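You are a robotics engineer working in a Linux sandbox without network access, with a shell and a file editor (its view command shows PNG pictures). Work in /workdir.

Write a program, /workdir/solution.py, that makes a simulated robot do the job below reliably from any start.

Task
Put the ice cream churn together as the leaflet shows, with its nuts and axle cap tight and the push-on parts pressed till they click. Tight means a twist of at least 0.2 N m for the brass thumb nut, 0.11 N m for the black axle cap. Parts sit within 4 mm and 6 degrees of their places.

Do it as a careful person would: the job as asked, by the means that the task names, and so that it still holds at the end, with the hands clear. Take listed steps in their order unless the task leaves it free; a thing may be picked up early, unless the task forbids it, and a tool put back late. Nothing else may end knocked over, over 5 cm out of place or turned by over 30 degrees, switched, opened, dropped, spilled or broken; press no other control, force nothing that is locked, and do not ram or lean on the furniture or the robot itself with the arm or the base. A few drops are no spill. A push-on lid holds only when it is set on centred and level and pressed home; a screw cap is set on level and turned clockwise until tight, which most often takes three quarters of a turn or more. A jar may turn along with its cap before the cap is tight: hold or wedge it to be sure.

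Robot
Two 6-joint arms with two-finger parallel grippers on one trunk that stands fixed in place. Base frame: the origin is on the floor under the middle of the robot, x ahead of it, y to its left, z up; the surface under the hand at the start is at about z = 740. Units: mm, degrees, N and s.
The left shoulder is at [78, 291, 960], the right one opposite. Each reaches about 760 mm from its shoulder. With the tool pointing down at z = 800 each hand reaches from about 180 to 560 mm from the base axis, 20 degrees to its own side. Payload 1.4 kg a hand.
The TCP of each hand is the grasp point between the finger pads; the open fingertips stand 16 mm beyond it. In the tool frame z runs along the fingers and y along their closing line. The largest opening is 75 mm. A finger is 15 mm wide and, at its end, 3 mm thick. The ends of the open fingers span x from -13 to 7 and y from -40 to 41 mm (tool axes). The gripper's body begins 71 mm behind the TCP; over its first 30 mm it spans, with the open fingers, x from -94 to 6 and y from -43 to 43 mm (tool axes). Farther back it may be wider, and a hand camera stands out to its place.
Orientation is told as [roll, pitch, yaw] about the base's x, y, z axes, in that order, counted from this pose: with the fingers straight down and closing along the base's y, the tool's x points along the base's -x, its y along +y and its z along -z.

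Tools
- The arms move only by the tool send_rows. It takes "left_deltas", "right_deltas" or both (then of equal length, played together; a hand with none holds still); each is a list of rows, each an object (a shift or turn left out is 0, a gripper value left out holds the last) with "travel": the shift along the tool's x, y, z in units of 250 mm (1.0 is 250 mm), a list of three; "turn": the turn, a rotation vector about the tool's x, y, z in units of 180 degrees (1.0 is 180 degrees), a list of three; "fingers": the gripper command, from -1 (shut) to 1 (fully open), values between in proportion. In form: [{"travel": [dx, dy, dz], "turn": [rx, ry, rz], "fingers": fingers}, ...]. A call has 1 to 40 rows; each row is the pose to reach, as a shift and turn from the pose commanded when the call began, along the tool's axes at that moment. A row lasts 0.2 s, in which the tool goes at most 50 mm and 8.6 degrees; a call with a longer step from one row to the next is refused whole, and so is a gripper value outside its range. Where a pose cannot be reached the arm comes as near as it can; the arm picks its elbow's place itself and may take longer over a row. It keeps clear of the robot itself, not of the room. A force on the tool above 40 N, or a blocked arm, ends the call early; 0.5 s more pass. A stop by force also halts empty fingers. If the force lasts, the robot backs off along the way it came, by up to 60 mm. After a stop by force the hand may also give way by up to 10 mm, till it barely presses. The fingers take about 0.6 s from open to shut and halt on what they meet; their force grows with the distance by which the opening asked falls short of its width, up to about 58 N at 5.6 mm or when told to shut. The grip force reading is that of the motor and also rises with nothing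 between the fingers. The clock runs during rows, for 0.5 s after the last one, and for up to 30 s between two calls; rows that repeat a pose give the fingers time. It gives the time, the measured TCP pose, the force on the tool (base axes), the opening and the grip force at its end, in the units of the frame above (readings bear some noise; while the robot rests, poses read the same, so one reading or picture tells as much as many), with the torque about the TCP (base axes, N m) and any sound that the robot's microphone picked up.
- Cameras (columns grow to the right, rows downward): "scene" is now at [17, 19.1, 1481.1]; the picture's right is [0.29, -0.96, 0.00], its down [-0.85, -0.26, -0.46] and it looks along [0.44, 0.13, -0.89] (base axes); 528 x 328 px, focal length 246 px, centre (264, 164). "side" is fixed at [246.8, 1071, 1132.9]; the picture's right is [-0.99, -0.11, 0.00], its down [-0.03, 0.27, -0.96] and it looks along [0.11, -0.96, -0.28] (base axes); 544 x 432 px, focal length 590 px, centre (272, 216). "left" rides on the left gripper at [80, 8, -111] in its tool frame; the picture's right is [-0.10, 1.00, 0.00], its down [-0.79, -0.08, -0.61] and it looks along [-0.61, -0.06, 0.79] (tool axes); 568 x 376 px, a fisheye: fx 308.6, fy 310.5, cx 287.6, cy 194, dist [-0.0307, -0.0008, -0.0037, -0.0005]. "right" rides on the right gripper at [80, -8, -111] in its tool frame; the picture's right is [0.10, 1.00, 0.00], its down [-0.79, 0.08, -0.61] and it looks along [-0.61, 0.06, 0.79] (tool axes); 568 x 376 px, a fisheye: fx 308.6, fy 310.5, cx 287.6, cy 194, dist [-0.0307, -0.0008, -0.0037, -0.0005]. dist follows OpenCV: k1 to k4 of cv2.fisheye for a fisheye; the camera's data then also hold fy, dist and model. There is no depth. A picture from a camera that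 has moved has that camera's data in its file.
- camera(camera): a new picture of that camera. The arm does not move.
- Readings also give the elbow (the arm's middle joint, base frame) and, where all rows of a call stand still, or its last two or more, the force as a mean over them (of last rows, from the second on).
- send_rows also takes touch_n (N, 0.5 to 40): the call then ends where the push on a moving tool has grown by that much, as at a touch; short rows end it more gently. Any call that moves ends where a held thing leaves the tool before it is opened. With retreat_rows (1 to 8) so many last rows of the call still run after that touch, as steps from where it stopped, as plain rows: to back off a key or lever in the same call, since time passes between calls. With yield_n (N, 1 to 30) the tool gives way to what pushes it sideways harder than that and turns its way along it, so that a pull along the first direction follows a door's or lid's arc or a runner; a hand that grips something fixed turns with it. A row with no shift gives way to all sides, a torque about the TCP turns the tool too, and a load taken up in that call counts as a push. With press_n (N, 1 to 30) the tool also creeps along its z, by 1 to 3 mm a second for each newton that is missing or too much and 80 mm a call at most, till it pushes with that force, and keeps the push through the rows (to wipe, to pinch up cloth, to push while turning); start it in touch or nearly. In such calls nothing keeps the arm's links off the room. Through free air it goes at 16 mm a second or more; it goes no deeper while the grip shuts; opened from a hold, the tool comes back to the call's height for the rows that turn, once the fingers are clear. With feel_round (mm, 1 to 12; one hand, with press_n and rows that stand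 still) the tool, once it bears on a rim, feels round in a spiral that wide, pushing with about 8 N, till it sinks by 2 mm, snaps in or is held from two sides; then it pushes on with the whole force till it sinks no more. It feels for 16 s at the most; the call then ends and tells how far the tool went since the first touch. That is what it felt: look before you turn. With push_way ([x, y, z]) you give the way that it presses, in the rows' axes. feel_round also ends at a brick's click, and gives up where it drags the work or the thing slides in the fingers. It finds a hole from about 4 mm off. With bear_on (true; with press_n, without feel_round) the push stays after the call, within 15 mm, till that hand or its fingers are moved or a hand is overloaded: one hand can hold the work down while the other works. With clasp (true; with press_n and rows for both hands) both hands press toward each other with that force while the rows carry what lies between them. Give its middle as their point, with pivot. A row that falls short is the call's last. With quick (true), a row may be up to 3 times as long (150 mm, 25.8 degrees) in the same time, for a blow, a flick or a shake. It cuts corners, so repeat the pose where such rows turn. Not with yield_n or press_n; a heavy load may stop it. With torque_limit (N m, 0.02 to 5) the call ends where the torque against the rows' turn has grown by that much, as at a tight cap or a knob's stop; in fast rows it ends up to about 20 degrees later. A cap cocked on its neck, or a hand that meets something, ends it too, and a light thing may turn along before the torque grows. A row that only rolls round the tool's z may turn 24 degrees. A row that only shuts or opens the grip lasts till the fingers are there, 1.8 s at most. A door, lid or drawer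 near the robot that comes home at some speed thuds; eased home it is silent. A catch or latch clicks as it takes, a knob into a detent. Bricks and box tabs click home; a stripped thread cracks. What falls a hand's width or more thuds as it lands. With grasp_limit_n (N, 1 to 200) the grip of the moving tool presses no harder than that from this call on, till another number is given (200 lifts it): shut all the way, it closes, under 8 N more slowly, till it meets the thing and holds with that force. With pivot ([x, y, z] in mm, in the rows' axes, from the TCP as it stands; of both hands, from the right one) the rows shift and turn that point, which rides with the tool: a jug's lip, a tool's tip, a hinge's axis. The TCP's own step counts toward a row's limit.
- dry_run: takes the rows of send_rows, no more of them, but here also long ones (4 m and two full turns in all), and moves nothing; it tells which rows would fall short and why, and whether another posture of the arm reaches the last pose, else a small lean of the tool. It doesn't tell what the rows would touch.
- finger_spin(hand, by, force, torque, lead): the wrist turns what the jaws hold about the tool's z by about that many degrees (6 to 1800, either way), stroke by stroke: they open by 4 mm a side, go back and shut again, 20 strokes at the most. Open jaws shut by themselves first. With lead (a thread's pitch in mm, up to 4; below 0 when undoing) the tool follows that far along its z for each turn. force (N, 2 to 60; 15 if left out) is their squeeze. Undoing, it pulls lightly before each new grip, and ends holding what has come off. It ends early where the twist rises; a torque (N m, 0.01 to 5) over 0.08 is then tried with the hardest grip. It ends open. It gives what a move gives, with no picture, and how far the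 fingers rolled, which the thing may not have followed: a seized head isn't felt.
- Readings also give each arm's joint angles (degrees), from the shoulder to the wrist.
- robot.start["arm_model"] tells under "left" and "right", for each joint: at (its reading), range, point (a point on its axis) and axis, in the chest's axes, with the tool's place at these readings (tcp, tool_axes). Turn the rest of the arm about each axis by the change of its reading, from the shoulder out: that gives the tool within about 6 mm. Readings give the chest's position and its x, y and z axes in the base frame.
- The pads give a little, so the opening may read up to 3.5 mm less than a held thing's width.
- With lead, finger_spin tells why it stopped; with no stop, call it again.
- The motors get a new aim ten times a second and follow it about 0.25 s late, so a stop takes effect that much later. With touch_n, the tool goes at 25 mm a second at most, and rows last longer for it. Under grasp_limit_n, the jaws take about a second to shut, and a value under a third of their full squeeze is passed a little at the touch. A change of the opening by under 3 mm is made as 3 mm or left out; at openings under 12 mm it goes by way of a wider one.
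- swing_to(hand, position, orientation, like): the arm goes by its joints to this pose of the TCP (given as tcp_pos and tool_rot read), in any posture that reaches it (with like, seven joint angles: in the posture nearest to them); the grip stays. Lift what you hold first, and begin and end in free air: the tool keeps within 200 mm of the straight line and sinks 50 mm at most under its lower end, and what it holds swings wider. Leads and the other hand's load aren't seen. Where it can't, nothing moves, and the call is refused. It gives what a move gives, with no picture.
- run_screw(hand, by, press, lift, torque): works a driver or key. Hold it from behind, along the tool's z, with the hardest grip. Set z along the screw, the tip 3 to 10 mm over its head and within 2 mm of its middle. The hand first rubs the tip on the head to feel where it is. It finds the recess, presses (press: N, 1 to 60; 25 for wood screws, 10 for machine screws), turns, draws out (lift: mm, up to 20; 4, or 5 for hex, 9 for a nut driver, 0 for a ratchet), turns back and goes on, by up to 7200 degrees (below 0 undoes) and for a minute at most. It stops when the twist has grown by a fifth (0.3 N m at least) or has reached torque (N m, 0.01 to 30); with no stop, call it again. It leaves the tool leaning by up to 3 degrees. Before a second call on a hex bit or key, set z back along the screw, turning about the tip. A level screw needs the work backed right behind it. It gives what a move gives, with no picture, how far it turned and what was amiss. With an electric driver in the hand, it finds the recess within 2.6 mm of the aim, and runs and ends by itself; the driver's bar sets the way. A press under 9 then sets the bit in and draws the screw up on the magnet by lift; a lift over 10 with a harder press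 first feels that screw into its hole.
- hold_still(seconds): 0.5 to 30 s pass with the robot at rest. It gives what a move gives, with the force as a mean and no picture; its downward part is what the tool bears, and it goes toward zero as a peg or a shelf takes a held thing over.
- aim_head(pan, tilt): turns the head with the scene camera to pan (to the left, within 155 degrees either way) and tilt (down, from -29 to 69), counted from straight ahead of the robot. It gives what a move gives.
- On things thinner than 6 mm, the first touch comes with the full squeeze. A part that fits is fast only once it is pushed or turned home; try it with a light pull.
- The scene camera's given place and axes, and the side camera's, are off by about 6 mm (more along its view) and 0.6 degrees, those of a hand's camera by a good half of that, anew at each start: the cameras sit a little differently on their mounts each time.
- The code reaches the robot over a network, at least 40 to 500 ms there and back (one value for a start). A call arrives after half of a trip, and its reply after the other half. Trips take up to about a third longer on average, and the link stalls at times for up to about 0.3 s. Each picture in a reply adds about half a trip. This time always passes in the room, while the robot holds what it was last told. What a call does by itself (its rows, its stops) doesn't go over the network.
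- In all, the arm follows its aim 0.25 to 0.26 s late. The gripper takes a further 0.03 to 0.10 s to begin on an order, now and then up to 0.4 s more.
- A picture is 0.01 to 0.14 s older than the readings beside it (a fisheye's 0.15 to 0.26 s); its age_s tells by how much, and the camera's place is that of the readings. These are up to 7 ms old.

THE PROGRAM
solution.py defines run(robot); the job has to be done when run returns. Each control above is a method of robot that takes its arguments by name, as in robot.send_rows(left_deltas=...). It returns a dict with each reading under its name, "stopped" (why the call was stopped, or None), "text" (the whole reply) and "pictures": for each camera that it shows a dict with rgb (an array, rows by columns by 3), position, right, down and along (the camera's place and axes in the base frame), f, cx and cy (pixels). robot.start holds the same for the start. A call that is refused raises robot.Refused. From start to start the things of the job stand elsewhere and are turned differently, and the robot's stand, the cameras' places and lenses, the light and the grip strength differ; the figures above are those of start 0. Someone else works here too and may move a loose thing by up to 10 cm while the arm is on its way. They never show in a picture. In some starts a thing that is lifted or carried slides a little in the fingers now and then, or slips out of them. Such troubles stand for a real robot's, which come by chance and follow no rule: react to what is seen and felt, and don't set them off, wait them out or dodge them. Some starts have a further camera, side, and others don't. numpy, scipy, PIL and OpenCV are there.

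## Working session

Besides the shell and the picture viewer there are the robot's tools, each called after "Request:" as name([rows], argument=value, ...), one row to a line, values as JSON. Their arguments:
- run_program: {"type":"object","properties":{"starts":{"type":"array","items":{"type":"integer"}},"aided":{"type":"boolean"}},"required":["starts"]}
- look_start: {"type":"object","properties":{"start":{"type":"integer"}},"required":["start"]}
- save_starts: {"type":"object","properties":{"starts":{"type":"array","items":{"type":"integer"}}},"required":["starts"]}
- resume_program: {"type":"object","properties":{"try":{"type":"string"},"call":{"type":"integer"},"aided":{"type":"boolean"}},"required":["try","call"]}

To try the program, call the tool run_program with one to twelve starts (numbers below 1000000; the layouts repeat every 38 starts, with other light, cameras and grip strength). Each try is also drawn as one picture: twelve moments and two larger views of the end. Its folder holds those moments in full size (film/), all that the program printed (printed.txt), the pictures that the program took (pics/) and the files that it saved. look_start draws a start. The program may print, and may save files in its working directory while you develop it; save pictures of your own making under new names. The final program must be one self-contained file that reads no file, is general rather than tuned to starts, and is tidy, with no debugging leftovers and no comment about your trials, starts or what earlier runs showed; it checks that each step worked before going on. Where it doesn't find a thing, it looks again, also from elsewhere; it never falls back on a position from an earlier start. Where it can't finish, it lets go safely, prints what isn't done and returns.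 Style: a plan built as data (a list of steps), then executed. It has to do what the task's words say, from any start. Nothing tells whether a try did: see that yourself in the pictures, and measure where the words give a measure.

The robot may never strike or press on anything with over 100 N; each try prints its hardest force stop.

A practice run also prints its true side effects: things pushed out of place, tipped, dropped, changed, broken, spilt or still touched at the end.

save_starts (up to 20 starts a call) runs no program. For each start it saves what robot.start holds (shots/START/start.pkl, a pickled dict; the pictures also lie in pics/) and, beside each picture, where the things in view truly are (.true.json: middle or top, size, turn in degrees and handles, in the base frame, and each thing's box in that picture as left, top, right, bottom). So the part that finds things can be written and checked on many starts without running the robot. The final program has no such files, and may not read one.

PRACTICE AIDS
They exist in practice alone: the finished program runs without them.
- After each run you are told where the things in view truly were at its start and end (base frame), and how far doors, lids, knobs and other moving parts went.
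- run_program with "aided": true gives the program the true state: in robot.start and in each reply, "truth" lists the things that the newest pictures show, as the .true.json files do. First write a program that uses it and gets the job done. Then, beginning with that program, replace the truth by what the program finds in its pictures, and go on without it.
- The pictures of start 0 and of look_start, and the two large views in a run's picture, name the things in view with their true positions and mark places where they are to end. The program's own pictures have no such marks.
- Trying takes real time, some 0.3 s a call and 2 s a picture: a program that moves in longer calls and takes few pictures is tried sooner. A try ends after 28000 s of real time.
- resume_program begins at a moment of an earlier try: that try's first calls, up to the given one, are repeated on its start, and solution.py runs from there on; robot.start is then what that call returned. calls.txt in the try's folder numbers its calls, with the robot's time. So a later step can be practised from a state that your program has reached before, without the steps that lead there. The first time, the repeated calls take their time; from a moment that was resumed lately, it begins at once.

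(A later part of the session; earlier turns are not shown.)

```bash
cd /workdir && cat src/g_arm.py src/h_room.py src/i_survey.py
```

```text
# ---------------------------------------------------------------- moving an arm

WEIGHTS = {"can": 1.6, "dasher": 0.5, "lid": 0.5, "bridge": 1.0}


class Trouble(Exception):
    """A step did not go as planned."""


# The other two come up where a search or a fit is left with nothing to work on.
MISHAPS = (Trouble, ValueError, IndexError)


class Arm:
    """Drives one arm by its joints, making up for their softness and friction."""

    STIFFNESS = np.radians([80, 80, 80, 10, 10, 10])
    FRICTION = np.array([0.25, 0.8, 0.45, 0.45, 0.4, 0.4])
    PARKED = np.array([-45, -15, 110, 80, 90, 0.0])
    SHOULDER = np.eye(6)[1]
    WIDEST = 75.0

    def __init__(self, robot, name, pair):
        self.robot, self.name, self.side, self.pair = robot, name, SIDES[name], pair
        self.q, self.swing, self.held, self.fingers, self.clicks = np.zeros(6), 0, None, 1.0, 0
        self.base = np.array([60, 300 * self.side])
        self.read(robot.start)
        self.aim, self.drift = self.q, np.eye(4)
        self.lags = np.outer([-1, 1], self.FRICTION)
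        picture = self.lens = robot.start["pictures"].get(name) or self.picture()
        u, _, v = np.linalg.svd(np.transpose([picture["right"], picture["down"], picture["along"]]))
        self.calibration = Calibration(self.side, inv(links(self.side, self.q)[-1]) @ pose(picture["position"], u @ v))

    def read(self, reply):
        roll, pitch, yaw = reply[self.name + "_tool_rot"]
        q = joints_for(self.side, pose(reply[self.name + "_tcp_pos"]) @ rz(yaw) @ ry(pitch) @ rx(roll) @ ry(180))
        if abs(q[0] - self.q[0]) > 0.15:
            self.swing = np.sign(q[0] - self.q[0])
        self.q, self.opening, self.reply = q, reply[self.name + "_gripper_width"], self.listen(reply)

    def listen(self, reply):
        self.clicks += any(word in reply["text"].partition("heard:")[2] for word in ("snap", "click"))
        return reply

    @property
    def tool(self):
        """The tool's true pose; `drift` is what the last picture showed it to be off the calibration."""
        return self.drift @ self.calibration.tool(self.q, self.swing)

    def joints(self, tool):
        """What the motors read at a tool pose. Where the arm falls just short of it, the hand leans outward."""
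        tool = inv(self.drift) @ tool
        outward = pose(origin(tool)) @ rz(heading(origin(tool)[..., :2] - self.base))
        q = self.calibration.joints(tool, self.swing)
        for lean in ry(-np.arange(0.5, 6, 0.5)):
            if not (bent := q[..., 2:3] > 29).all():
                q = np.where(bent, q, self.calibration.joints(outward @ lean @ inv(outward) @ tool, self.swing))
        return q

    def margin(self, tools, rise=0):
        """Degrees to the nearest end of a joint's range, at these tool poses and `rise` above them.
        The elbow's last degrees count little, since they add little to the reach."""
        q = np.array([self.calibration.rough_joints(at(z=z) @ tools) for z in {0, rise}])
        return np.fmin(joint_margin(q), 1 + (q[..., 2] - 13.8) ** 2 / 130).min(0)

    def picture(self):
        return self.listen(self.robot.camera(camera=self.name))["pictures"][self.name]

    def look(self):
        return View(self, self.picture())

    def steer_by(self, view):
        self.drift = view.tool @ inv(self.calibration.tool(view.q, view.swing))

    def play(self, aims, **options):
        """Sends one row for each set of joint aims."""
        batch = 10 if options.get("quick") else 20
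        for some in np.split(aims, range(batch, len(aims) - 1, batch)):
            steps = untwist(inv(links(self.side, self.aim)[-1]) @ links(self.side, some)[-1])
            rows = [{"travel": list(s[:3] / 250), "turn": list(s[3:] / 180), "fingers": self.fingers} for s in steps]
            try:
                self.read(self.robot.send_rows(**{self.name + "_deltas": rows}, **options))
            except self.robot.Refused as refusal:
                raise Trouble(f"a move was refused: {refusal}") from refusal
            self.aim = some[-1]
            if self.reply["stopped"] or "out of reach" in self.reply["text"]:
                why = self.reply["stopped"] or "out of reach"
                for arm in self.pair:
                    arm.rebase(self.reply)
                raise Trouble(f"the {self.name} arm was stopped: {why}")

    def rebase(self, reply):
        """Sets the aim to where the arm stands, since a stop of either arm changes the aims of both."""
        with contextlib.suppress(self.robot.Refused):
            self.read(reply)
            self.aim = self.q
            self.read(self.robot.swing_to(hand=self.name, position=reply[self.name + "_tcp_pos"],
                                          orientation=reply[self.name + "_tool_rot"]))

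    def glide(self, aims, speed=1.0, rest=1):
        """Leads the aim through these joint angles at a share of the full speed, then rests some rows."""
        if np.isnan(aims).any():
            raise Trouble("a pose is out of reach")
        aims = np.vstack([self.aim, np.clip(aims, JOINT_RANGE[:, 0] + 0.3, JOINT_RANGE[:, 1] - 0.3)])
        fine = np.vstack([np.linspace(a, b, 12, endpoint=False) for a, b in zip(aims, aims[1:])] + [aims[-1]])
        tools = links(self.side, fine)[-1]
        steps = untwist(inv(tools[:-1]) @ tools[1:])
        gone = np.r_[0, np.cumsum(np.maximum(norm(steps[:, :3]) / 45, norm(steps[:, 3:]) / 8))] / speed
        marks = np.linspace(0, gone[-1], int(gone[-1]) + 2)[1:]
        self.play(np.transpose([np.interp(np.r_[marks, [gone[-1]] * rest], gone, j) for j in fine.T]), quick=speed > 1)

    def lag(self, way):
        """How far the aim has to lead each joint to move it that way (-1, 0 or 1)."""
        lag = self.lags.mean(0) + way * (self.lags[1] - self.lags[0]) / 2
        if self.held:
            lag = lag + self.effort(apply(self.tool, self.held.middle), WEIGHTS.get(self.held.kind, 0.15) * UP)
        return lag

    def lead(self, postures, speed=1.0, rest=1, effort=0):
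        """Takes the joints through these postures."""
        postures = np.vstack([self.q, postures])
        leads = self.lag(np.sign(np.diff(postures, axis=0))) + effort
        self.glide(np.stack([postures[:-1] + leads, postures[1:] + leads], 1).reshape(-1, 6), speed, rest)

    def move(self, postures, speed=1.0, rest=1):
        """Moves through free air, and learns how far the joints trail their aims."""
        before, goal = np.vstack([self.q, postures])[-2:]
        self.lead(postures, speed, rest)
        for lags, way in zip(self.lags, (-1, 1)):
            lags += 0.6 * np.clip(goal - self.q, -0.3, 0.3) * (np.sign(goal - before) == way)

    def line(self, tool):
        """Postures along the straight line to a pose."""
        way = untwist(inv(self.tool) @ tool)
        return self.joints(self.tool @ twist(np.linspace(0, way, int(norm(way) / 12) + 2)[1:]))

    def slide(self, tool, speed=0.3, rest=1):
        self.lead(self.line(tool), speed, rest)

    def settle(self, tool, point, within, raised=0.0, tries=6):
        """Brings a point of the tool frame exactly to where this pose has it, but for `raised`
        degrees of the shoulder. The stiff joints stay where they stick once they are near."""
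        lift = raised * self.SHOULDER
        for _ in range(tries):
            off = self.joints(tool) - self.q - lift
            off[abs(off) < [0.25, 0.15, 0.25, 0.5, 0.5, 0.25]] = 0
            spots = apply(self.drift @ self.calibration.tool(self.q + lift + off + np.eye(3, 6, 3) * [[1], [1], [0]],
                                                             np.sign(off[0]) or self.swing), point)[:, :2]
            slopes, miss = (spots[:2] - spots[2]).T, apply(tool, point)[:2] - spots[2]
            if norm(miss) < within and not off.any():
                break
            trim = np.linalg.solve(slopes.T @ slopes + 0.3 * np.eye(2), slopes.T @ miss)
            off[3:5] += trim * (abs(trim) > within / 8)
            self.move(self.q + off, 0.03)

    def effort(self, point, force, moment=np.zeros(3)):
        """How far the aim has to lead the joints for a force at a point and a moment."""
        return joint_torques(self.side, links(self.side, self.q), point, force, moment) / self.STIFFNESS

    def bear(self, force):
        """Presses what it holds straight down, and eases off in all other directions."""
        effort = self.effort(apply(self.tool, origin(self.held.pose)), -force * UP)
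        self.glide(self.q + self.lag(np.clip(2 * effort, -1, 1)) + effort, 0.1, 2)

    def relax(self, rest=1):
        self.glide(self.q + self.lag(0), 0.2, rest)

    def open(self, width):
        before, self.fingers = self.fingers, float(min(width, self.WIDEST) * 2 / self.WIDEST - 1)
        if self.fingers != before:
            self.play(np.tile(self.aim, (2, 1)))

    def shut(self, force):
        self.fingers = -1.0
        self.play(np.tile(self.aim, (6, 1)), grasp_limit_n=force)


def hand_balls(opening):
    """Balls (x, y, z, radius) in the tool frame that cover fingers, gripper and camera."""
    balls = []
    for z, back, thick, count in [(13, -4.5, 3, 4), (8, -9, 4, 4), (2, -14, 5, 5), (-6, -20, 6.5, 5), (-16, -27, 9, 5),
                                  (-28, -35, 14, 4), (-42, -47, 20, 4), (-58, -68, 26, 4)]:
        balls += [(x, sign * (opening + thick) / 2, z, thick / 2)
                  for x in np.linspace(back, 7 - thick / 2, count) for sign in (-1, 1)]
    balls += [(x, y, -80, 17) for x in (-80, -56, -32, -8) for y in (-40, -20, 0, 20, 40)]
    balls += [(-44, 0, z, 42) for z in (-115, -150, -185)]
    return np.array(balls + [(x, 0, -122, 10) for x in (10, 35, 60)] + [(87, y, -120, 16) for y in (-9, 9)])


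# ---------------------------------------------------------------- keeping clear, and looking

class Room:
    """The arms and everything known to stand around them.

    For each of the `spots` on the table, `bare` tells how far the bare table reaches around it. `board` is
    the pose of the blue board, and `workplace` is where the pail was last found to stand well.
    """

    def __init__(self, robot):
        self.arms = []
        self.arms += [Arm(robot, name, self.arms) for name in SIDES]
        self.things, self.rng = [], np.random.default_rng(0)
        self.spots = self.bare = self.board = None
        self.workplace = np.zeros(3)

    @property
    def churn(self):
        return [thing for thing in self.things if thing.mounted]

    @property
    def busy_arm(self):
        return max(self.arms, key=lambda arm: norm(arm.q - Arm.PARKED))

    def mounted(self, kind):
        return next(thing for thing in self.churn if thing.kind == kind)

    def shift_churn(self, shift):
        for thing in self.churn:
            thing.pose = shift @ thing.pose

    def others(self, *things):
        return [other for other in self.things if other not in things and not other.holder]

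    def chart(self, views):
        chart = Chart(views, (150, -650), (880, 750))
        self.spots, self.bare, self.board = chart.spots, bare_table(chart), find_board(chart)
        return chart

    def bare_around(self, points):
        return sample(self.bare, (points[..., :2] - self.spots[0, 0, :2]) / Chart.CELL)

    def board_around(self, points):
        """How far the blue board reaches around each point; negative beside it."""
        return ([120, 150] - abs(apply(inv(self.board), points)[..., :2])).min(-1)

    def clearance(self, arm, tools, opening=None, spare=(), load=True):
        """Least gap between the arm, with what it holds, and the things not spared. The gap of the
        upper parts counts less, since they are less surely placed."""
        frames = links(arm.side, np.nan_to_num(joints_for(arm.side, tools)))
        balls = hand_balls(arm.opening if opening is None else opening)
        if arm.held and load:
            hull = arm.held.shape.hull
            hull = apply(arm.held.pose, hull[::len(hull) // 70 + 1])
            balls = np.r_[balls, np.c_[hull, np.zeros(len(hull))]]
        forearm = np.linspace(origin(frames[2]), origin(frames[3]), 6, axis=-2)
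        points = np.concatenate([apply(tools, balls[:, :3]), forearm], -2)
        radii = np.r_[balls[:, 3] + 4 * (balls[:, 2] < -50), [50] * 6]
        body = [norm(np.maximum(points[..., ::2] - [155, 880], 0)) - 18, norm(points[..., :2]) - 45,
                norm(points[..., :2] - arm.base * [1, -1]) - 70, norm(points - [*arm.base, 960]) - 65,
                points[..., 1] - WALL]
        gaps = np.min(body, 0) - radii
        gaps = np.minimum(gaps, points[..., 2] - np.where((radii < 3) & ("table" in spare), TABLE, BOARD + radii))
        for thing in self.things:
            if thing not in spare and not thing.holder:
                near = norm(points - thing.middle) < thing.shape.radius + radii + 25
                if near.any():
                    to_thing = thing.distance(points[near]) - np.broadcast_to(radii, near.shape)[near]
                    gaps[near] = np.minimum(gaps[near], to_thing)
        return gaps.min(-1)

    def gap_at(self, arm, q):
        return self.clearance(arm, arm.calibration.tool(q))

    def passable(self, arm, a, b, gaps):
        """Whether the way between two postures keeps clear; near its ends their own gaps will do."""
        length = norm((b - a) * [8, 8, 6, 4, 3, 2])
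        gone = np.linspace(0, length, int(length / 12) + 3)
        need = [np.interp(far, (0, 50, 160), (min(gap - 0.5, 6), np.clip(gap - 0.5, 2, 8), 15))
                for gap, far in zip(gaps, (gone, gone[::-1]))]
        return (self.gap_at(arm, np.linspace(a, b, len(gone))) >= np.minimum(*need)).all()

    def route(self, arm, goal):
        if joint_margin(goal) < -3:
            raise Trouble("a pose is out of reach")
        ends = np.array([arm.q, goal])
        gaps = self.gap_at(arm, ends)
        if self.passable(arm, *ends, gaps):
            return [goal]
        for size in (3, 6, 10, 15, 22, 30):
            stops = []
            for end, gap in zip(ends, gaps):
                near = end + size * self.rng.normal([0, -1, 0, 0, 0, 0], [0.5, 0.5, 0.8, 1, 0.3, 0.3], (16, 6))
                tool = links(arm.side, end)[-1]
                near = np.r_[joints_for(arm.side, np.array([at(z=5 * size) @ tool, tool @ at(z=-5 * size)])), near]
                near = near[joint_margin(near) > 1]
                near = near[self.gap_at(arm, near) > 20][:5]
                stops.append([q for q in near if self.passable(arm, end, q, (gap, 20))])
            for a, b in sorted(itertools.product(*stops), key=lambda pair: norm(pair[0] - pair[1])):
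                if self.passable(arm, a, b, (20, 20)):
                    return [a, b, goal]
        raise Trouble("no clear way was found")

    def go(self, arm, goal, rest=1):
        """Moves to a posture along a clear way."""
        way, arm.drift = self.route(arm, goal), np.eye(4)
        arm.move(way, 0.7 if arm.held else 1, rest)

    def make_way(self, arm=None):
        """Parks all arms but this one."""
        for other in self.arms:
            if other is not arm and norm(other.q - Arm.PARKED) > 5:
                self.go(other, Arm.PARKED)

    def rise(self, arm):
        """Lifts the hand straight up, till it is clear or can go no higher."""
        tools = at(z=np.arange(10, 150, 10)) @ arm.tool
        way = arm.joints(tools)
        if count := (np.minimum.accumulate(joint_margin(way)) > 0).sum():
            arm.lead(way[:1 + np.minimum(self.clearance(arm, tools[:count]), 25).argmax()], 0.2)

    def viewpoints(self, arm, marks, distance, count, like):
        """Clear postures, not far from `like`, that show the marks from different sides."""
        n, middle, mount = 3000, marks.mean(0), arm.calibration.mount
        out = heading(middle - [60, 300 * arm.side, 0])
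        lean = rz(out) @ ry(-self.rng.uniform(-10, 45, n)) @ rx(self.rng.normal(0, 12, n))
        facing = lean @ rz(self.rng.uniform(-115, 115, n)) @ ry(180) @ pose(rotation=mount[:3, :3])
        ray = unit(np.c_[self.rng.normal(0, 0.15, n), self.rng.uniform(-0.45, 0.05, n), np.ones(n)])
        cameras = pose(middle) @ facing @ pose(-ray * distance * self.rng.uniform(0.9, 1.35, (n, 1)))
        q = arm.calibration.rough_joints(cameras @ inv(mount))
        ways = unit(origin(cameras) - middle)
        keep = np.flatnonzero((joint_margin(q) > 3) & (ways[:, 2] > 0.4))[:400]
        keep = keep[self.gap_at(arm, q[keep]) > 20]
        if not len(keep):
            raise Trouble("there is no place to look from")
        q, cameras, ways = q[keep], cameras[keep], ways[keep]
        p = apply(inv(cameras), marks).reshape(-1, 3)
        lens = View(arm, arm.lens)
        seen = sample(lens.clear, lens.project(p)) > 0
        for thing in self.things:
            if thing.holder is arm:
                seen &= ~thing.shape.hides(apply(inv(thing.pose) @ mount, p), origin(inv(thing.pose) @ mount))
            elif not thing.holder and thing.kind != "cover":
                eyes = np.repeat(origin(inv(thing.pose) @ cameras), len(marks), 0)
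                seen &= ~thing.shape.hides(np.tile(apply(inv(thing.pose), marks), (len(q), 1)), eyes)
        merit = 3 * seen.reshape(len(q), -1).mean(1) - norm(q - like) / 120 - norm(origin(cameras) - middle) / distance
        chosen = []
        for _ in range(count):
            chosen.append(merit.argmax())
            merit = merit - 1.2 * np.exp(-(angle(ways, ways[chosen[-1]]) / 28) ** 2)
        return q[chosen[::-1]]

    def look_at(self, arm, marks, distance, count, like):
        views = []
        for q in self.viewpoints(arm, marks, distance, count, like):
            self.go(arm, q, rest=3)
            views.append(arm.look())
        return views


# ---------------------------------------------------------------- taking stock

# Joint angles from which the hands' cameras see the whole table, each spot from several sides.
SURVEY = {
    "left": [(-33, 30, 81, 79, 53, 92), (13, 10, 96, 72, 59, 109), (20, 48, 27, 85, 90, 100),
             (35, 12, 76, 73, 99, 97), (37, -1, 109, 64, 112, 82), (60, 16, 98, 72, 130, -109),
             (47, 19, 79, 70, 122, -105), (22, 49, 27, 85, 110, -100), (0, 17, 83, 81, 128, -96),
             (-25, -6, 119, 30, 99, -107), (-29, -11, 105, 59, 88, -76), (-22, 8, 80, 84, 90, 0),
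             (-5, 5, 88, 78, 83, -10)],
    "right": [(-28, 30, 81, 79, 56, 92), (-10, 5, 90, 75, 80, 70), (13, 10, 96, 72, 59, 109),
              (12, 48, 27, 85, 90, 100), (35, 12, 76, 73, 99, 97), (37, -1, 109, 64, 112, 82),
              (35, 10, 78, 84, 90, 0), (60, 16, 98, 72, 130, -109), (47, 19, 79, 70, 122, -105),
              (38, 49, 27, 85, 105, -100), (40, -6, 119, 45, 99, -107), (25, -11, 105, 69, 88, -56),
              (8, 8, 82, 82, 83, 10)],
}
STOCK = ["pail", "bridge", "large gear", "crank", "nut", "nut", "small gear", "grip", "lid", "can", "dasher",
         "cap", "cover"]


def survey(room):
    """Looks over the table with both hands, calibrates them and finds every part."""
    views = []
    for arm in room.arms:
        arm.move(Arm.PARKED)
    for arm in room.arms:
        for q in SURVEY[arm.name]:
            arm.move(q, rest=3)
            views.append(arm.look())
        arm.move(Arm.PARKED)
        calibrate_mount(arm, [view for view in views if view.arm is arm])
    calibrate_by_details(room.arms, views)
    room.things = [find_leaflet(Chart(views, (420, -550), (1000, 750)))]
    chart = room.chart(views)
    for kind in STOCK:
        guesses = chart.guesses(kind, LYING if kind == "grip" else UPRIGHT, room.things)
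        room.things.append(search(views, kind, room.things, guesses))
    parts = room.things[1:]
    parts[0].expect(level(parts[0].pose, TABLE), (8, 8, 0.3, 0.1, 0.1, 30))
    adjust(views, parts, (3, 2, 2), parts, room.arms)
    for part in parts[1:]:
        part.expect_at_rest(0.5)
    adjust(views, parts, (2, 1.5, 1.5), parts, room.arms)
    if doubtful := [part for part in parts if part.match < GOOD_MATCH]:
        survey_again(room, doubtful)


def survey_again(room, things):
    """Looks over the whole table again, from new places, for parts that may have been moved.
    Returns those that were seen."""
    views = []
    for arm in room.arms:
        room.make_way(arm)
        for q in SURVEY[arm.name] + room.rng.uniform(-2, 2, (len(SURVEY[arm.name]), 6)):
            if room.gap_at(arm, q) > 20:
                room.go(arm, q, rest=3)
                views.append(arm.look())
    chart = room.chart(views)
    return [thing for i, thing in enumerate(things)
            if find_again(chart, thing, room.others(*things[i:]), 0.6 * GOOD_MATCH)]
```

```bash
cd /workdir && cat src/j_grasp.py src/l_mount.py
```

```text
# ---------------------------------------------------------------- choosing grasps

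PAD = np.array([-0.5, 0, 9])
ROUND, ACROSS = tuple(range(0, 360, 15)), (0, 180)


@dataclass(frozen=True)
class Hold:
    """A way to hold a part: where the pads' ends meet it, how wide it is there, and the grip force."""
    point: tuple
    width: float
    force: float = 50
    yaws: tuple = ROUND
    tilts: range = range(-50, 55, 5)
    around: tuple = (0,)
    cost: float = 0
    roll: float = 0

    @property
    def slack(self):
        """How much wider a part is to fingers that meet it askew."""
        return round(12 * abs(np.sin(np.radians(2 * self.roll))))

    def met(self, opening):
        return max(self.width - 4, 1) < opening < self.width + self.slack + 3

    def tool(self, yaw, tilt):
        """The tool's pose in the part's frame. A tilted finger holds higher, since its corner dips."""
        return (pose(self.point) @ rx(self.roll) @ at(z=4 * abs(np.sin(np.radians(tilt))))
                @ rz(yaw) @ ry(180 - tilt) @ pose(-PAD))


HOLDS = {
    "pail": [Hold((0, 73.3, 99), 9, 58, ACROSS, range(0, 60, 5), ROUND)],
    "can": [Hold((0, 40.5, 91), 4, 50, ACROSS, range(0, 60, 5), ROUND),
            Hold((0, 40.5, 95), 4, 58, ACROSS, range(55, 75, 5), ROUND, cost=1)],
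    "dasher": [Hold((0, 0, 79), 14), Hold((0, 0, 112), 8, tilts=range(0, 85, 5), cost=0.5)],
    "lid": [Hold((0, 0, 16.5), 26)],
    "bridge": [Hold((x, 0, 8.5), 54, yaws=ACROSS, cost=abs(x - 10) / 40) for x in (-10, 10, 25, 50)]
    + [Hold((36, 0, 22), 8, 58, cost=1)],
    "nut": [Hold((0, 0, 9), 26), Hold((0, 0, 13), 26, cost=0.7),
            Hold((0, 0, 11), 26, tilts=range(-130, 135, 10), cost=4, roll=180)],
    "large gear": [Hold((0, 0, 18), 20.6)],
    "small gear": [Hold((0, 0, 7.6), 24), Hold((0, 0, 4), 24, tilts=range(-130, 135, 10), cost=4)],
    "cover": [Hold((x, 0, 12), 60, 35, ACROSS, cost=abs(x) / 20) for x in (-15, 0, 15)],
    "crank": [Hold((0, 0, 7.6), 28, yaws=tuple(yaw for yaw in ROUND if abs(wrap(yaw, 180)) <= 30)),
              Hold((60, 0, 18.5), 7.6, 58, (90, 270), range(-130, 135, 5), cost=12)],
    "cap": [Hold((0, 0, 8), 23.6), Hold((0, 0, 7), 23.6, tilts=range(-130, 135, 10), cost=4, roll=180)],
    "grip": [Hold((0, 0, 20), 23, tilts=range(-90, 150, 5)), Hold((0, 0, 8), 22, tilts=range(30, 150, 5), cost=1),
             Hold((0, 0, 19), 38, 20, ACROSS, range(1), range(0, 360, 3), cost=4, roll=90)]
    + [Hold((0, 0, 19), width, 30, ACROSS, range(-150, 155, 4), range(0, 360, 4), cost=7, roll=roll)
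       for width, roll in ((23, 33), (38, 70), (38, 55))],
}


@dataclass
class Grasp:
    """`tool` is the tool's pose in the part's frame; `ends` are the poses that the part may be taken to."""
    cost: float = np.inf
    arm: Arm = None
    hold: Hold = None
    tool: np.ndarray = None
    ends: np.ndarray = None

    def __lt__(self, other):
        return self.cost < other.cost


@cache
def hold_poses(kind, hold):
    """The tool's poses in the part's frame in which the open hand clears the part."""
    around, yaw, tilt = grid(hold.around, hold.yaws, hold.tilts)
    tools = rz(around) @ hold.tool(yaw, tilt)
    balls = hand_balls(hold.width + hold.slack + 10)
    return tools[(SHAPES[kind].distance(apply(tools, balls[:, :3])) - balls[:, 3]).min(1) > 1.5]


def strain(arm, tools, rise):
    """How awkward it is to be at these tool poses and `rise` above them; infinite where it can't be done."""
    margin = arm.margin(tools, rise)
    return np.where(margin > 2, 6 / np.maximum(margin, 1), np.inf) + (angle(axis(tools), -UP) / 40) ** 2


def crowding(room, arm, tools, opening, spare):
    gap = room.clearance(arm, tools, opening, (*spare, "table"), load=False)
    return np.where(gap > 0.5, 3 / np.clip(gap, 0.5, 8), np.inf)


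def scraping(room, tools, hold):
    """How near the closing fingertips would come to the blue board, and most of all to its rim."""
    gone = np.outer((-1, 1), (hold.width + hold.slack) / 2 + np.arange(-1, 12, 3)).ravel()
    tips = apply(tools, np.array([(x, y, z) for x, z in ((6, 15), (-5, 15), (-14, 2)) for y in gone]))
    floor = np.maximum(BOARD + 1 - tips[..., 2], 0) * (room.board_around(tips) > 0)
    rim = np.maximum(4 - SHAPES["board"].distance(apply(inv(room.board), tips)), 0)
    return floor.max(-1) + rim.max(-1) ** 2 / 3


def blindness(room, tools):
    """How badly the camera would see the churn: past the fingers, or from too low an angle."""
    behind = dot(axis(tools, 0)[..., :2], (origin(tools) - room.mounted("pail").middle)[..., :2])
    low = angle(2 * axis(tools, 0) - 3 * axis(tools), UP) - 45
    return np.clip(behind / 90, 0, 1) + (np.maximum(low, 0) / 22) ** 2


def cheapest(costs, surcharge, batch=40, rounds=12):
    """Cost and index of the best choice, working out the slow surcharge only where it can matter."""
    order, best = np.argsort(costs)[:batch * rounds], (np.inf, 0)
    for some in np.split(order, range(batch, len(order), batch)):
        some = some[costs[some] < best[0] - 0.5]
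        if len(some):
            best = min(best, *zip(costs[some] + surcharge(some), some))
    return best


def plan_grasp(room, thing, start, ends, rise, arms):
    """The best grasp to take a part from its start to one of the ends, coming from `rise` above it.
    After each miss, chance has more of a say."""
    best, moving = Grasp(), room.churn if thing.mounted else [thing]
    for arm, hold in itertools.product(arms, HOLDS[thing.kind]):
        if hold.cost > best.cost or hold.slack and ends[0, 2, 2] > 0.7:
            continue
        tools, opening = hold_poses(thing.kind, hold), hold.width + hold.slack + 16
        first = hold.cost + np.maximum(strain(arm, start @ tools, 12), strain(arm, start @ tools @ at(z=-32), 0))
        first += scraping(room, start @ tools, hold) + room.rng.uniform(0, 2 * thing.misses, len(tools))
        for back in (0, 32):
            tools, first = tools[first < np.inf], first[first < np.inf]
            if len(tools):
                first += crowding(room, arm, start @ tools @ at(z=-back), opening, [thing]) / 2
        tools, first = tools[first < np.inf], first[first < np.inf]
        if len(tools):
            lasts = (ends @ tools[:, None]).reshape(-1, 4, 4)
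            cost, choice = cheapest(np.repeat(first, len(ends)) + 2 * strain(arm, lasts, rise) + blindness(room, lasts),
                                    lambda some: crowding(room, arm, lasts[some], hold.width + 8, moving))
            best = min(best, Grasp(cost, arm, hold, tools[choice // len(ends)], ends))
    return best


def resting(kind, rests):
    """Poses of a part that rests these ways up on the table, with its middle over the origin."""
    rests = rests @ pose(-SHAPES[kind].centre)
    return at(z=TABLE - apply(rests, SHAPES[kind].hull)[..., 2].min(-1)) @ rests


def free_spots(room, thing, more=0):
    """Shifts to places on the table or the blue board where a part can wait: those within easiest
    reach of either arm and of both, and some more."""
    spots = room.spots[::5, ::5].reshape(-1, 3)
    spots = spots + np.outer(room.board_around(spots) > 0, (BOARD - TABLE) * UP)
    reach = norm(thing.shape.hull[:, :2] - thing.shape.centre[:2]).max()
    gaps = [other.distance(spots + z * UP) for other in room.others(thing) for z in (BOARD + 5, BOARD + 115)]
    gap = np.min([spots[:, 1] - WALL, *gaps], 0) - reach
    free = np.minimum(np.maximum(room.bare_around(spots), room.board_around(spots)) - reach, gap) > 25
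    spots, gap = spots[free], gap[free]
    if not len(spots):
        return spots
    far = np.array([abs(norm(spots[:, :2] - arm.base) - 400) + np.maximum(130 - gap, 0) for arm in room.arms])
    return spots[np.unique([*far.argmin(1), far.max(0).argmin(), *room.rng.integers(len(spots), size=more)])]


def plan_move(room, thing, seats, rise, arms):
    """The grasp that takes a part to its seat or, where that is awkward, to a place from where it is easy. A small
    part that is turned up on the way is let go a little short of its rest, to keep the hand off the table."""
    best = direct = plan_grasp(room, thing, thing.pose, seats, rise, arms)
    least = direct.cost - 1
    if least < 6.5:
        return best
    period, lean = PERIODS[thing.kind], angle(axis(thing.pose), UP)
    short = 22 * (lean > 60 and thing.shape.radius < 18)
    rests, alike = rz(np.arange(0, 360 if short else period, 45)), rz(np.arange(0, 360, 15 if period < 90 else period))
    if lean > 45:
        rests = np.concatenate([rests, *[rz(ROUND[::3]) @ rest for rest in RESTS[thing.kind][1:]]])
    for spot, rest in itertools.product(pose(free_spots(room, thing)), rests):
        onward = plan_grasp(room, thing, spot @ resting(thing.kind, rest), seats, rise, room.arms).cost
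        if onward < least:
            ends = resting(thing.kind, rest @ rx(short * (lean - angle(axis(rest), UP) > 60)) @ alike)
            first = plan_grasp(room, thing, thing.pose, spot @ ends, 15, arms)
            if first.cost / 2 + onward < least:
                best, least = first, first.cost / 2 + onward
    return best


def pail_trouble(room, places):
    """How hard it would be to work on the pail at these poses."""
    loose, cost = [thing for thing in room.things if not thing.mounted and not thing.step], 0
    for arm in room.arms:
        out = origin(places)[..., :2] - arm.base
        crosswise = np.sin(np.radians(heading(out) - heading(axis(places, 0)))) ** 2
        share = sum(np.sign(thing.middle[1]) == arm.side for thing in loose if thing.kind in HOLDS) / 8
        cost = cost + share * (np.maximum(norm(out) - 420, 0) / 50) ** 2 * (1 + crosswise)
    for thing in loose:
        gap = norm(origin(places)[..., None, :2] - apply(thing.pose, thing.shape.hull[::9])[:, :2]).min(-1)
        cost = cost + (np.maximum(165 - gap, 0) / 35) ** 2
    return cost + (np.maximum(300 - origin(places)[..., 0], 0) / 30) ** 2


def better_pail_place(room):
    """A pose to which the pail is worth dragging across the bare table, or None."""
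    start = level(room.mounted("pail").pose)
    shifts = np.c_[*grid(range(-200, 50, 10), range(-200, 200, 10), 0)]
    ways = origin(start) + np.linspace(0 * shifts, shifts, 8)
    room_left = [room.bare_around(ways) - 85]
    room_left += [thing.distance(ways + 15 * UP) - (115 if thing.shape.radius > 60 else 85)
                  for thing in room.others(*room.churn)]
    shifts = shifts[np.all([left >= np.minimum(left[0] - 1, 0) for left in room_left], (0, 1))]
    which, spin = grid(range(len(shifts)), range(-60, 61, 15))
    places = pose(shifts[which]) @ start @ rz(spin)
    costs = pail_trouble(room, places) + norm(shifts[which]) / 80 + abs(spin) / 90
    return places[costs.argmin()] if costs.min() < pail_trouble(room, start) - 1.5 else None


def plan_stroke(room, thing, place):
    """The arm, and the tool's poses every 3 degrees in the part's frame, for the best clockwise stroke."""
    hold, best = HOLDS[thing.kind][0], (0, None, None)
    for arm, tilt in itertools.product(room.arms, range(-10, 55, 5)):
        tools = hold.tool(np.arange(540, 0, -3), tilt)
        good = arm.margin(place @ tools, 30) > 6
        if good.any():
            good[good] = crowding(room, arm, place @ tools[good], hold.width + 12, [thing]) < np.inf
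        for ok, run in itertools.groupby(range(len(tools)), good.__getitem__):
            run = list(run)
            run = run[max(len(run) - 61, 0) // 2:][:61]
            if ok and len(run) > 6 and len(run) / (1 + abs(tilt) / 30) > best[0]:
                best = len(run) / (1 + abs(tilt) / 30), arm, tools[run]
    if not best[0]:
        raise Trouble(f"no hand can turn the {thing.kind}")
    return best[1:]


# ---------------------------------------------------------------- putting parts together

def align(room, arm, step):
    """Measures how the hand, and the part in it, stand to the churn, in a new view that it returns."""
    kinds = {"pail", "bridge", "cover", *(gate.on for gate in step.gates if not gate.swings)}
    view, firm = arm.look(), [thing for thing in room.churn if thing.kind in kinds]
    if arm.held:
        follow(room, arm.held, view)
    if lock_on(view, firm, room.things) < 0.2:
        raise Trouble("the churn is not where it was")
    if step.gates[-1].swings:
        lever = room.mounted(step.gates[-1].on)
        respin([view], [lever], room.things, 24)
        lever.expect(lever.pose, (*FIXED[:5], 4))
        adjust([view], firm + [lever], (3, 2, 1.5), room.things)
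    arm.steer_by(view)
    return view


class Fitting:
    """Guides a held part onto the churn."""

    HOVER = 6.0

    def __init__(self, room, arm, step):
        self.room, self.arm, self.step, self.part, self.clicks = room, arm, step, arm.held, arm.clicks
        self.yaw = rz(step.yaws[easiest(room, arm, step.seats(room), step.rise)])

    @property
    def clicked(self):
        return self.step.click and self.arm.clicks > self.clicks

    def place(self, gate):
        """Where a gate is; all count as turned like the last one."""
        return pose(origin(gate.place(self.room)), self.step.gates[-1].place(self.room)[:3, :3])

    def tool(self, place, height=0.0):
        return place @ at(z=height) @ self.yaw @ inv(self.part.pose)

    def offset(self, place):
        """The part's x, y, z and yaw, counted from a place."""
        return untwist(inv(place) @ self.arm.tool @ self.part.pose @ inv(self.yaw))[[0, 1, 2, 5]]

    def approach(self, seat):
        self.room.go(self.arm, self.arm.joints(self.tool(seat, self.step.rise)), rest=3)
        align(self.room, self.arm, self.step)

    def lower(self, place, height):
        for _ in range(8):
            above = self.offset(place)[2]
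            self.arm.slide(self.tool(place, max(height, above - 25)), 0.12)
            if above < height + 25:
                return
        raise Trouble(f"the {self.part.kind} is stuck")

    def poke(self, place, hover=HOVER):
        """Lowers the part lightly at a place, by the shoulder alone, and measures where it gets to. Where it
        stays high, a firmer push makes sure that it isn't just the shoulder's friction that holds it."""
        arm = self.arm
        shoulder = np.degrees(1 / (norm(origin(place)[:2] - arm.base) - 20))
        if (sunk := hover - self.offset(place)[2]) > hover / 2:
            arm.relax()
            arm.lead(arm.q - sunk * shoulder * Arm.SHOULDER, 0.1)
        arm.settle(self.tool(place), origin(self.part.pose), 0.4, hover * shoulder, tries=5)
        for force, high in (1, -np.inf), (3.5, -3 if self.step.torque else 0.5):
            if (height := self.offset(place)[2]) > high:
                arm.lead(arm.q + (height + hover / 2) * shoulder * Arm.SHOULDER, 0.04,
                         effort=arm.effort(origin(place), -force * UP) * Arm.SHOULDER)
        arm.bear(2.5)
        align(self.room, arm, self.step)

    def entries(self, gate):
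        """Pokes about, and yields each place at which the part sinks into the gate. Each poke tells something
        of how far the measurements are out, which is most along the camera's ray."""
        place, rng = self.place(gate), self.room.rng
        ray, closing = rotate(inv(place) @ self.arm.tool, np.array([self.part.ray, Y]))
        errors = rng.standard_t(4, (3000, 3)) * [0.7, 0.7, 0.3] + rng.standard_t(4, (3000, 1)) * ray * [1, 1, 0]
        pokes, top, drop = [], -np.inf if self.step.torque else 0, min(0.55 * gate.travel, 4)

        def fits(off):
            miss = np.hypot(norm(off[..., :2]), gate.lever * np.radians(off[..., 2]))
            return 0.01 + 0.4 * (1 + np.tanh((gate.play - miss) / 0.7))

        for _ in range(14):
            belief = np.prod([np.ones(len(errors))] + [fit if z < top - drop else 1 - fit for z, fit in pokes], 0)
            aims = -errors[rng.choice(len(errors), 80, p=belief / belief.sum())]
            aim = aims[(fits(aims[:, None] + errors) @ belief).argmax()] * [1, 1, bool(gate.lever)]
            if top == -np.inf:
                aim = 6 * closing * [1, 1, 0]  # A touch beside the hole gives the height of the peg's top.
            self.poke(place @ at(*aim[:2]) @ rz(aim[2]))
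            place = self.place(gate)
            x, y, z, yaw = self.offset(place)
            if z < top - drop and np.hypot(x, y) < 7 or self.clicked:
                yield place @ at(x, y) @ rz(yaw)
                if z < -5:
                    break
                top = z
            if top > -np.inf or np.hypot(x, y) > 3:
                pokes.append((z, np.maximum(fits(aim + errors), fits([x, y, yaw] + errors))))
                top = max(top, z)
        raise Trouble(f"the {self.part.kind} does not go on")

    def push_home(self, seat):
        """Presses the part down, ever harder if it has to click. Tells whether it is home."""
        if self.offset(seat)[2] > 6:
            self.lower(seat, 3)
        if self.step.loose:
            self.poke(at(*self.room.mounted("pail").middle[:2], seat[2, 3]) @ pose(rotation=seat[:3, :3]), 3)
        for force in range(4, 35 if self.step.click else 5 if self.step.loose else 14, 3):
            if not self.clicked:
                self.arm.bear(force)
        if self.step.click:
            return self.clicked
        self.arm.bear(2)
        align(self.room, self.arm, self.step)
        return self.offset(seat)[2] < 3.5

    def straighten(self, gate):
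        """Leads what the part was pushed onto back to its own seat, from which it may have swung."""
        arm, base = self.arm, self.room.mounted(gate.on)
        arm.relax()
        align(self.room, arm, self.step)
        off = apply(base.step.seats(self.room)[0], gate.x * X) - origin(arm.tool @ self.part.pose)
        if norm(off[:2]) > 2:
            arm.settle(at(*off[:2]) @ arm.tool, origin(self.part.pose), 1, tries=4)

    def run(self):
        *first, last = self.step.gates
        self.part.step, self.part.hints = self.step, [self.place(last) @ at(z=-last.travel) @ self.yaw]
        self.approach(self.place(last) @ at(z=-self.step.depth))
        for gate in first:
            self.lower(self.place(gate), self.HOVER + 3)
            next(self.entries(gate))
        self.lower(self.place(last), self.HOVER + 3)
        for place in self.entries(last):
            if self.step.torque or self.push_home(place @ at(z=-self.step.depth)):
                break
        self.part.mounted = True
        if last.swings:
            self.straighten(last)
        release(self.room, self.arm)


class Screwing:
    """Screws a nut or cap down, stroke by stroke: briskly and with a light grip while it runs free,
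    then in small steps and with a firm grip."""

    def __init__(self, room, part, step):
        self.room, self.part, self.step, self.hold = room, part, step, HOLDS[part.kind][0]
        self.seat, self.twists = step.seats(room)[0], [0.05] * 5
        self.arm, self.tools = plan_stroke(room, part, self.seat)

    @property
    def left(self):
        """The degrees that are left to turn, going by the thread."""
        return (self.step.depth - self.step.gates[-1].travel) / self.step.pitch * 360 - self.part.turned

    def load(self, last):
        """The last twists that were felt, beyond the friction of the wrist."""
        return np.array(self.twists[-last:]) - min(np.median(self.twists), 0.08)

    def turn(self, way, press, speed):
        arm = self.arm
        arm.glide(way[1:] + arm.lag(np.sign(np.diff(way, axis=0))) + arm.effort(origin(self.seat), -press * UP), speed)
        self.twists.append(arm.reply[arm.name + "_moment"][2])
        self.part.turned += 3 * (len(way) - 1)

    def grip(self, force):
        self.arm.shut(force)
        if not self.hold.met(self.arm.opening):
            self.part.mounted = self.part.turned > 0
            raise Trouble(f"the fingers missed the {self.part.kind}")

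    def stroke(self):
        """Grips and turns once. Tells whether the part is tight."""
        way = self.arm.joints(self.part.pose @ self.tools)
        done = int(np.clip((self.left - 45) / 3, 0, len(way) - 1)) if self.load(1)[0] < 0.1 else 0
        if done:
            self.grip(20)
            self.turn(way[:done + 1], 3, 2 if self.part.turned else 1)
        if done < len(way) - 1:
            self.grip(self.hold.force)
        while done < len(way) - 1:
            loaded = self.load(4).max() > 0.08
            ahead = done + (1 if loaded else 3)
            self.turn(way[done:ahead + 1], 7 if loaded else 3, 1)
            if done and self.load(2).min() > self.step.torque + 0.08:
                return True
            done = ahead
        return False

    def check_start(self, view):
        """Makes sure that the part sits on its peg and doesn't lie on top, where the fingers would knock it off."""
        part = self.part
        if edge_score([view], part.kind, at(*grid(range(-2, 3), range(-2, 3))) @ part.pose).max() < 0.08:
            part.mounted = False
            part.hints += list(self.step.gates[-1].place(self.room) @ rz(ROUND[::3]) @ at(5))
            raise Trouble(f"the {part.kind} is not on its peg")

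    def run(self):
        room, arm, part = self.room, self.arm, self.part
        room.make_way(arm)
        arm.open(self.hold.width + 14)
        room.go(arm, arm.joints(self.seat @ at(z=30) @ self.tools[0]), rest=3)
        for count in range(round((max(self.left, 0) + 1100) / (3 * len(self.tools)))):
            part.pose = self.seat @ at(z=max(self.left, 0) / 360 * self.step.pitch)
            if count % 5 == 0:
                view = align(room, arm, self.step)
                if not part.turned and part.misses < 3:
                    self.check_start(view)
                arm.slide(part.pose @ self.tools[0], 0.2)
                arm.settle(part.pose @ self.tools[0], PAD, 1, tries=2)
            if self.stroke():
                return release(room, arm)
            arm.relax()
            arm.open(self.hold.width + 14)
            arm.lead(arm.joints(part.pose @ self.tools[::6][::-1]), 2, rest=2)
        raise Trouble(f"the {part.kind} does not get tight")


def check_seat(room, part, step):
    """Looks the churn over and makes sure that the part sits where it should, unless it was felt to."""
    seat = origin(step.seats(room)[0])
    for start in origin(part.pose), seat:
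        part.pose = level(pose(start, part.pose[:3, :3]), seat[2])
        inspect_churn(room, room.busy_arm)
        off = norm(origin(part.pose) - origin(step.seats(room)[0]))
        if step.click or step.torque or off < 3.8 and part.match > GOOD_MATCH:
            return
    part.mounted = False
    raise Trouble(f"the {part.kind} is not on its seat")
```

```bash
cd /workdir && cat dev/lg.sh; ls -d */ | head -20; W=170 dev/lg.sh 047_129 1780 1860 'said' | tail -50
```

```text
#!/bin/bash
# lg.sh RUN_START FROM TO [extra grep -v pattern]
awk -v a=$2 -v b=$3 '$1>=a && $1<=b' /workdir/runs/${1/_/_start}/log.txt | grep -v -E "${4:-search |stroke|bear |lower|  follow}" | sed -e "s/\['.*'persist', /[/" | cut -c1-${W:-175}
dev/
pics/
runs/
shots/
src/
src_old1/
src_old2/
src_old3/
src_old4/
src_old5/
start0/
v/
1828  3884  plan left cost 2.8 hold (25, 0, 8.5) tilt 10 direct
1835  3901  hold bridge (518.0 296.1 774.0 y102 t14.5 m0.44) T(517 295 772 y104 t3) lock 0.39 off [-0.96  0.52 -0.96] 52.5
1837  3904  picked [ 0.1 -0.4 -0.1  4.8  0.8 -1.5] far 1.9 m 0.27
1837  3904 RESULT bridge h118  (518.3 295.9 774.4 y102 t14.5 m0.48) T(520 296 774 y102 t14) -> OK bridge (518.0 295.4 806.9 y104 t10.3 m0.27) T(517 295 772 y104 t3) 186s
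1843  3918 !! trouble the bridge sits badly in the fingers ['_run_code', '<module>', 'run', '_run', 'free_hands', 'set_aside', 'put_down', 'easiest']
1843  3918 !! trouble the bridge sits badly in the fingers ['_run_code', '<module>', 'run', '_run', 'free_hands', 'set_aside', 'put_down', 'easiest']
1843  3918 !! trouble the bridge sits badly in the fingers ['_run_code', '<module>', 'run', '_run', 'free_hands', 'set_aside', 'put_down', 'easiest']
1843  3918 !! trouble the bridge sits badly in the fingers ['_run_code', '<module>', 'run', '_run', 'free_hands', 'set_aside', 'put_down', 'easiest']
1843  3918 !! trouble there is no place for the bridge ['_run_module_as_main', '_run_code', '<module>', 'run', '_run', 'free_hands', 'set_aside']
1845  3923 !! trouble the bridge sits badly in the fingers ['_run_code', '<module>', 'run', '_run', 'free_hands', 'set_aside', 'put_down', 'easiest']
1845  3923 !! trouble the bridge sits badly in the fingers ['_run_code', '<module>', 'run', '_run', 'free_hands', 'set_aside', 'put_down', 'easiest']
1845  3923 !! trouble the bridge sits badly in the fingers ['_run_code', '<module>', 'run', '_run', 'free_hands', 'set_aside', 'put_down', 'easiest']
1845  3923 !! trouble the bridge sits badly in the fingers ['_run_code', '<module>', 'run', '_run', 'free_hands', 'set_aside', 'put_down', 'easiest']
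1845  3923 !! trouble there is no place for the bridge ['_run_module_as_main', '_run_code', '<module>', 'run', '_run', 'free_hands', 'set_aside']
1847  3928 !! trouble the bridge sits badly in the fingers ['_run_code', '<module>', 'run', '_run', 'free_hands', 'set_aside', 'put_down', 'easiest']
1847  3928 !! trouble the bridge sits badly in the fingers ['_run_code', '<module>', 'run', '_run', 'free_hands', 'set_aside', 'put_down', 'easiest']
1847  3928 !! trouble the bridge sits badly in the fingers ['_run_code', '<module>', 'run', '_run', 'free_hands', 'set_aside', 'put_down', 'easiest']
1847  3928 !! trouble the bridge sits badly in the fingers ['_run_code', '<module>', 'run', '_run', 'free_hands', 'set_aside', 'put_down', 'easiest']
1847  3928 !! trouble there is no place for the bridge ['_run_module_as_main', '_run_code', '<module>', 'run', '_run', 'free_hands', 'set_aside']
1847  3928 RESULT bridge h35 None -> FAIL Trouble('there is no place for the bridge')bridge (551.7 280.2 818.9 y88 t6.8 m0.27) T(517 295 772 y104 t3) 14s
1849  3933 !! trouble the bridge sits badly in the fingers ['_run_code', '<module>', 'run', '_run', 'free_hands', 'set_aside', 'put_down', 'easiest']
1849  3933 !! trouble the bridge sits badly in the fingers ['_run_code', '<module>', 'run', '_run', 'free_hands', 'set_aside', 'put_down', 'easiest']
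1849  3933 !! trouble the bridge sits badly in the fingers ['_run_code', '<module>', 'run', '_run', 'free_hands', 'set_aside', 'put_down', 'easiest']
1849  3933 !! trouble the bridge sits badly in the fingers ['_run_code', '<module>', 'run', '_run', 'free_hands', 'set_aside', 'put_down', 'easiest']
1849  3933 !! trouble there is no place for the bridge ['_run_module_as_main', '_run_code', '<module>', 'run', '_run', 'free_hands', 'set_aside']
1851  3938 !! trouble the bridge sits badly in the fingers ['_run_code', '<module>', 'run', '_run', 'free_hands', 'set_aside', 'put_down', 'easiest']
1851  3938 !! trouble the bridge sits badly in the fingers ['_run_code', '<module>', 'run', '_run', 'free_hands', 'set_aside', 'put_down', 'easiest']
1851  3938 !! trouble the bridge sits badly in the fingers ['_run_code', '<module>', 'run', '_run', 'free_hands', 'set_aside', 'put_down', 'easiest']
1851  3938 !! trouble the bridge sits badly in the fingers ['_run_code', '<module>', 'run', '_run', 'free_hands', 'set_aside', 'put_down', 'easiest']
1851  3938 !! trouble there is no place for the bridge ['_run_module_as_main', '_run_code', '<module>', 'run', '_run', 'free_hands', 'set_aside']
1853  3942 !! trouble the bridge sits badly in the fingers ['_run_code', '<module>', 'run', '_run', 'free_hands', 'set_aside', 'put_down', 'easiest']
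1853  3942 !! trouble the bridge sits badly in the fingers ['_run_code', '<module>', 'run', '_run', 'free_hands', 'set_aside', 'put_down', 'easiest']
1853  3942 !! trouble the bridge sits badly in the fingers ['_run_code', '<module>', 'run', '_run', 'free_hands', 'set_aside', 'put_down', 'easiest']
1853  3942 !! trouble the bridge sits badly in the fingers ['_run_code', '<module>', 'run', '_run', 'free_hands', 'set_aside', 'put_down', 'easiest']
1853  3942 !! trouble there is no place for the bridge ['_run_module_as_main', '_run_code', '<module>', 'run', '_run', 'free_hands', 'set_aside']
1855  3947 !! trouble the bridge sits badly in the fingers ['_run_code', '<module>', 'run', '_run', 'free_hands', 'set_aside', 'put_down', 'easiest']
1855  3947 !! trouble the bridge sits badly in the fingers ['_run_code', '<module>', 'run', '_run', 'free_hands', 'set_aside', 'put_down', 'easiest']
1855  3947 !! trouble the bridge sits badly in the fingers ['_run_code', '<module>', 'run', '_run', 'free_hands', 'set_aside', 'put_down', 'easiest']
1855  3947 !! trouble the bridge sits badly in the fingers ['_run_code', '<module>', 'run', '_run', 'free_hands', 'set_aside', 'put_down', 'easiest']
1855  3947 !! trouble there is no place for the bridge ['_run_module_as_main', '_run_code', '<module>', 'run', '_run', 'free_hands', 'set_aside']
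1857  3952 !! trouble the bridge sits badly in the fingers ['_run_code', '<module>', 'run', '_run', 'free_hands', 'set_aside', 'put_down', 'easiest']
1857  3952 !! trouble the bridge sits badly in the fingers ['_run_code', '<module>', 'run', '_run', 'free_hands', 'set_aside', 'put_down', 'easiest']
1857  3952 !! trouble the bridge sits badly in the fingers ['_run_code', '<module>', 'run', '_run', 'free_hands', 'set_aside', 'put_down', 'easiest']
1857  3952 !! trouble the bridge sits badly in the fingers ['_run_code', '<module>', 'run', '_run', 'free_hands', 'set_aside', 'put_down', 'easiest']
1857  3952 !! trouble there is no place for the bridge ['_run_module_as_main', '_run_code', '<module>', 'run', '_run', 'free_hands', 'set_aside']
1859  3956 !! trouble the bridge sits badly in the fingers ['_run_code', '<module>', 'run', '_run', 'free_hands', 'set_aside', 'put_down', 'easiest']
1859  3956 !! trouble the bridge sits badly in the fingers ['_run_code', '<module>', 'run', '_run', 'free_hands', 'set_aside', 'put_down', 'easiest']
1859  3956 !! trouble the bridge sits badly in the fingers ['_run_code', '<module>', 'run', '_run', 'free_hands', 'set_aside', 'put_down', 'easiest']
1859  3956 !! trouble the bridge sits badly in the fingers ['_run_code', '<module>', 'run', '_run', 'free_hands', 'set_aside', 'put_down', 'easiest']
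1859  3956 !! trouble there is no place for the bridge ['_run_module_as_main', '_run_code', '<module>', 'run', '_run', 'free_hands', 'set_aside']
```

```bash
cd /workdir && cat dev/drop.py; cat build.py
```

```text
LIMIT,MAXT=5000,1000
class FakeStep:
    rise=25
    def __init__(s,kind): s.z={'can':115,'dasher':115}.get(kind,160); s.kind=kind
    def seats(s,room): return at(350,0,TABLE+s.z+40)@rz(ROUND)
def drop(room,part,rng):
    arm=part.holder; step=FakeStep(part.kind); S=step.seats(room)
    goal=arm.joints(S[easiest(room,arm,S,25)]@inv(part.pose)); q0=arm.q
    for _ in range(200):
        q=q0+rng.uniform(0,.6)*(goal-q0)+rng.normal(0,[2,0,0,7,7,20]); p=arm.calibration.tool(q)@part.pose; m=apply(p,part.shape.centre)
        if norm(m[:2]-room.mounted('pail').middle[:2])>120+part.shape.radius and joint_margin(q)>2 and room.gap_at(arm,q)>10 and m[0]>290: break
    else: q=q0
    room.go(arm,q,rest=0); h=origin(arm.tool@part.pose)[2]-TABLE
    arm.open(arm.opening+8); arm.relax(3); arm.shut(20); return h
def _run(robot):
    room=Room(robot); survey(room); rng=np.random.default_rng(int(room.arms[0].q[0]*1000)%1000)
    with contextlib.suppress(Trouble): draw_near(room)
    P=[t for k in KINDS for t in room.things if t.kind==k]
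    for part in P:
        h=0
        for i in range(5):
            ok=False; t0=robot.t; _S['first']=None
            for k in range(3):
                if robot.t-t0>400: break
                try:
                    free_hands(room); fetch(room,part,FakeStep(part.kind)); ok=True; break
                except (Trouble,ValueError,IndexError) as e: part.misses+=1; why=repr(e)
            if i: log('RESULT',part.kind,'h%d'%h,_S['first'],'->','OK '+desc(part) if ok else 'FAIL '+why+desc(part),'%ds'%(robot.t-t0))
            if not ok: break
            try:
                if i==4: set_aside(room,part.holder)
                else: h=drop(room,part,rng); part.misses=1
            except Trouble: pass
def _i1(r,room,arm,th,*a):
    if _S.get('first') is None: _S['first']=desc(th)[len(th.kind):]
wrap_(None,'inspect',None,_i1)
KINDS=['can','dasher','lid','bridge','cap','nut','small gear','crank']
import glob,sys
def text(): return ''.join(open(f).read() for f in sorted(glob.glob('/workdir/src/[a-z]_*.py')))
if __name__=='__main__':
    t=text()
    open('/workdir/dev/core.py','w').write(t)
    if len(sys.argv)>1:
        for f in sys.argv[1:]:
            if f!='final': t+='\n\n'+open(f).read()
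        open('/workdir/solution.py','w').write(t)
```

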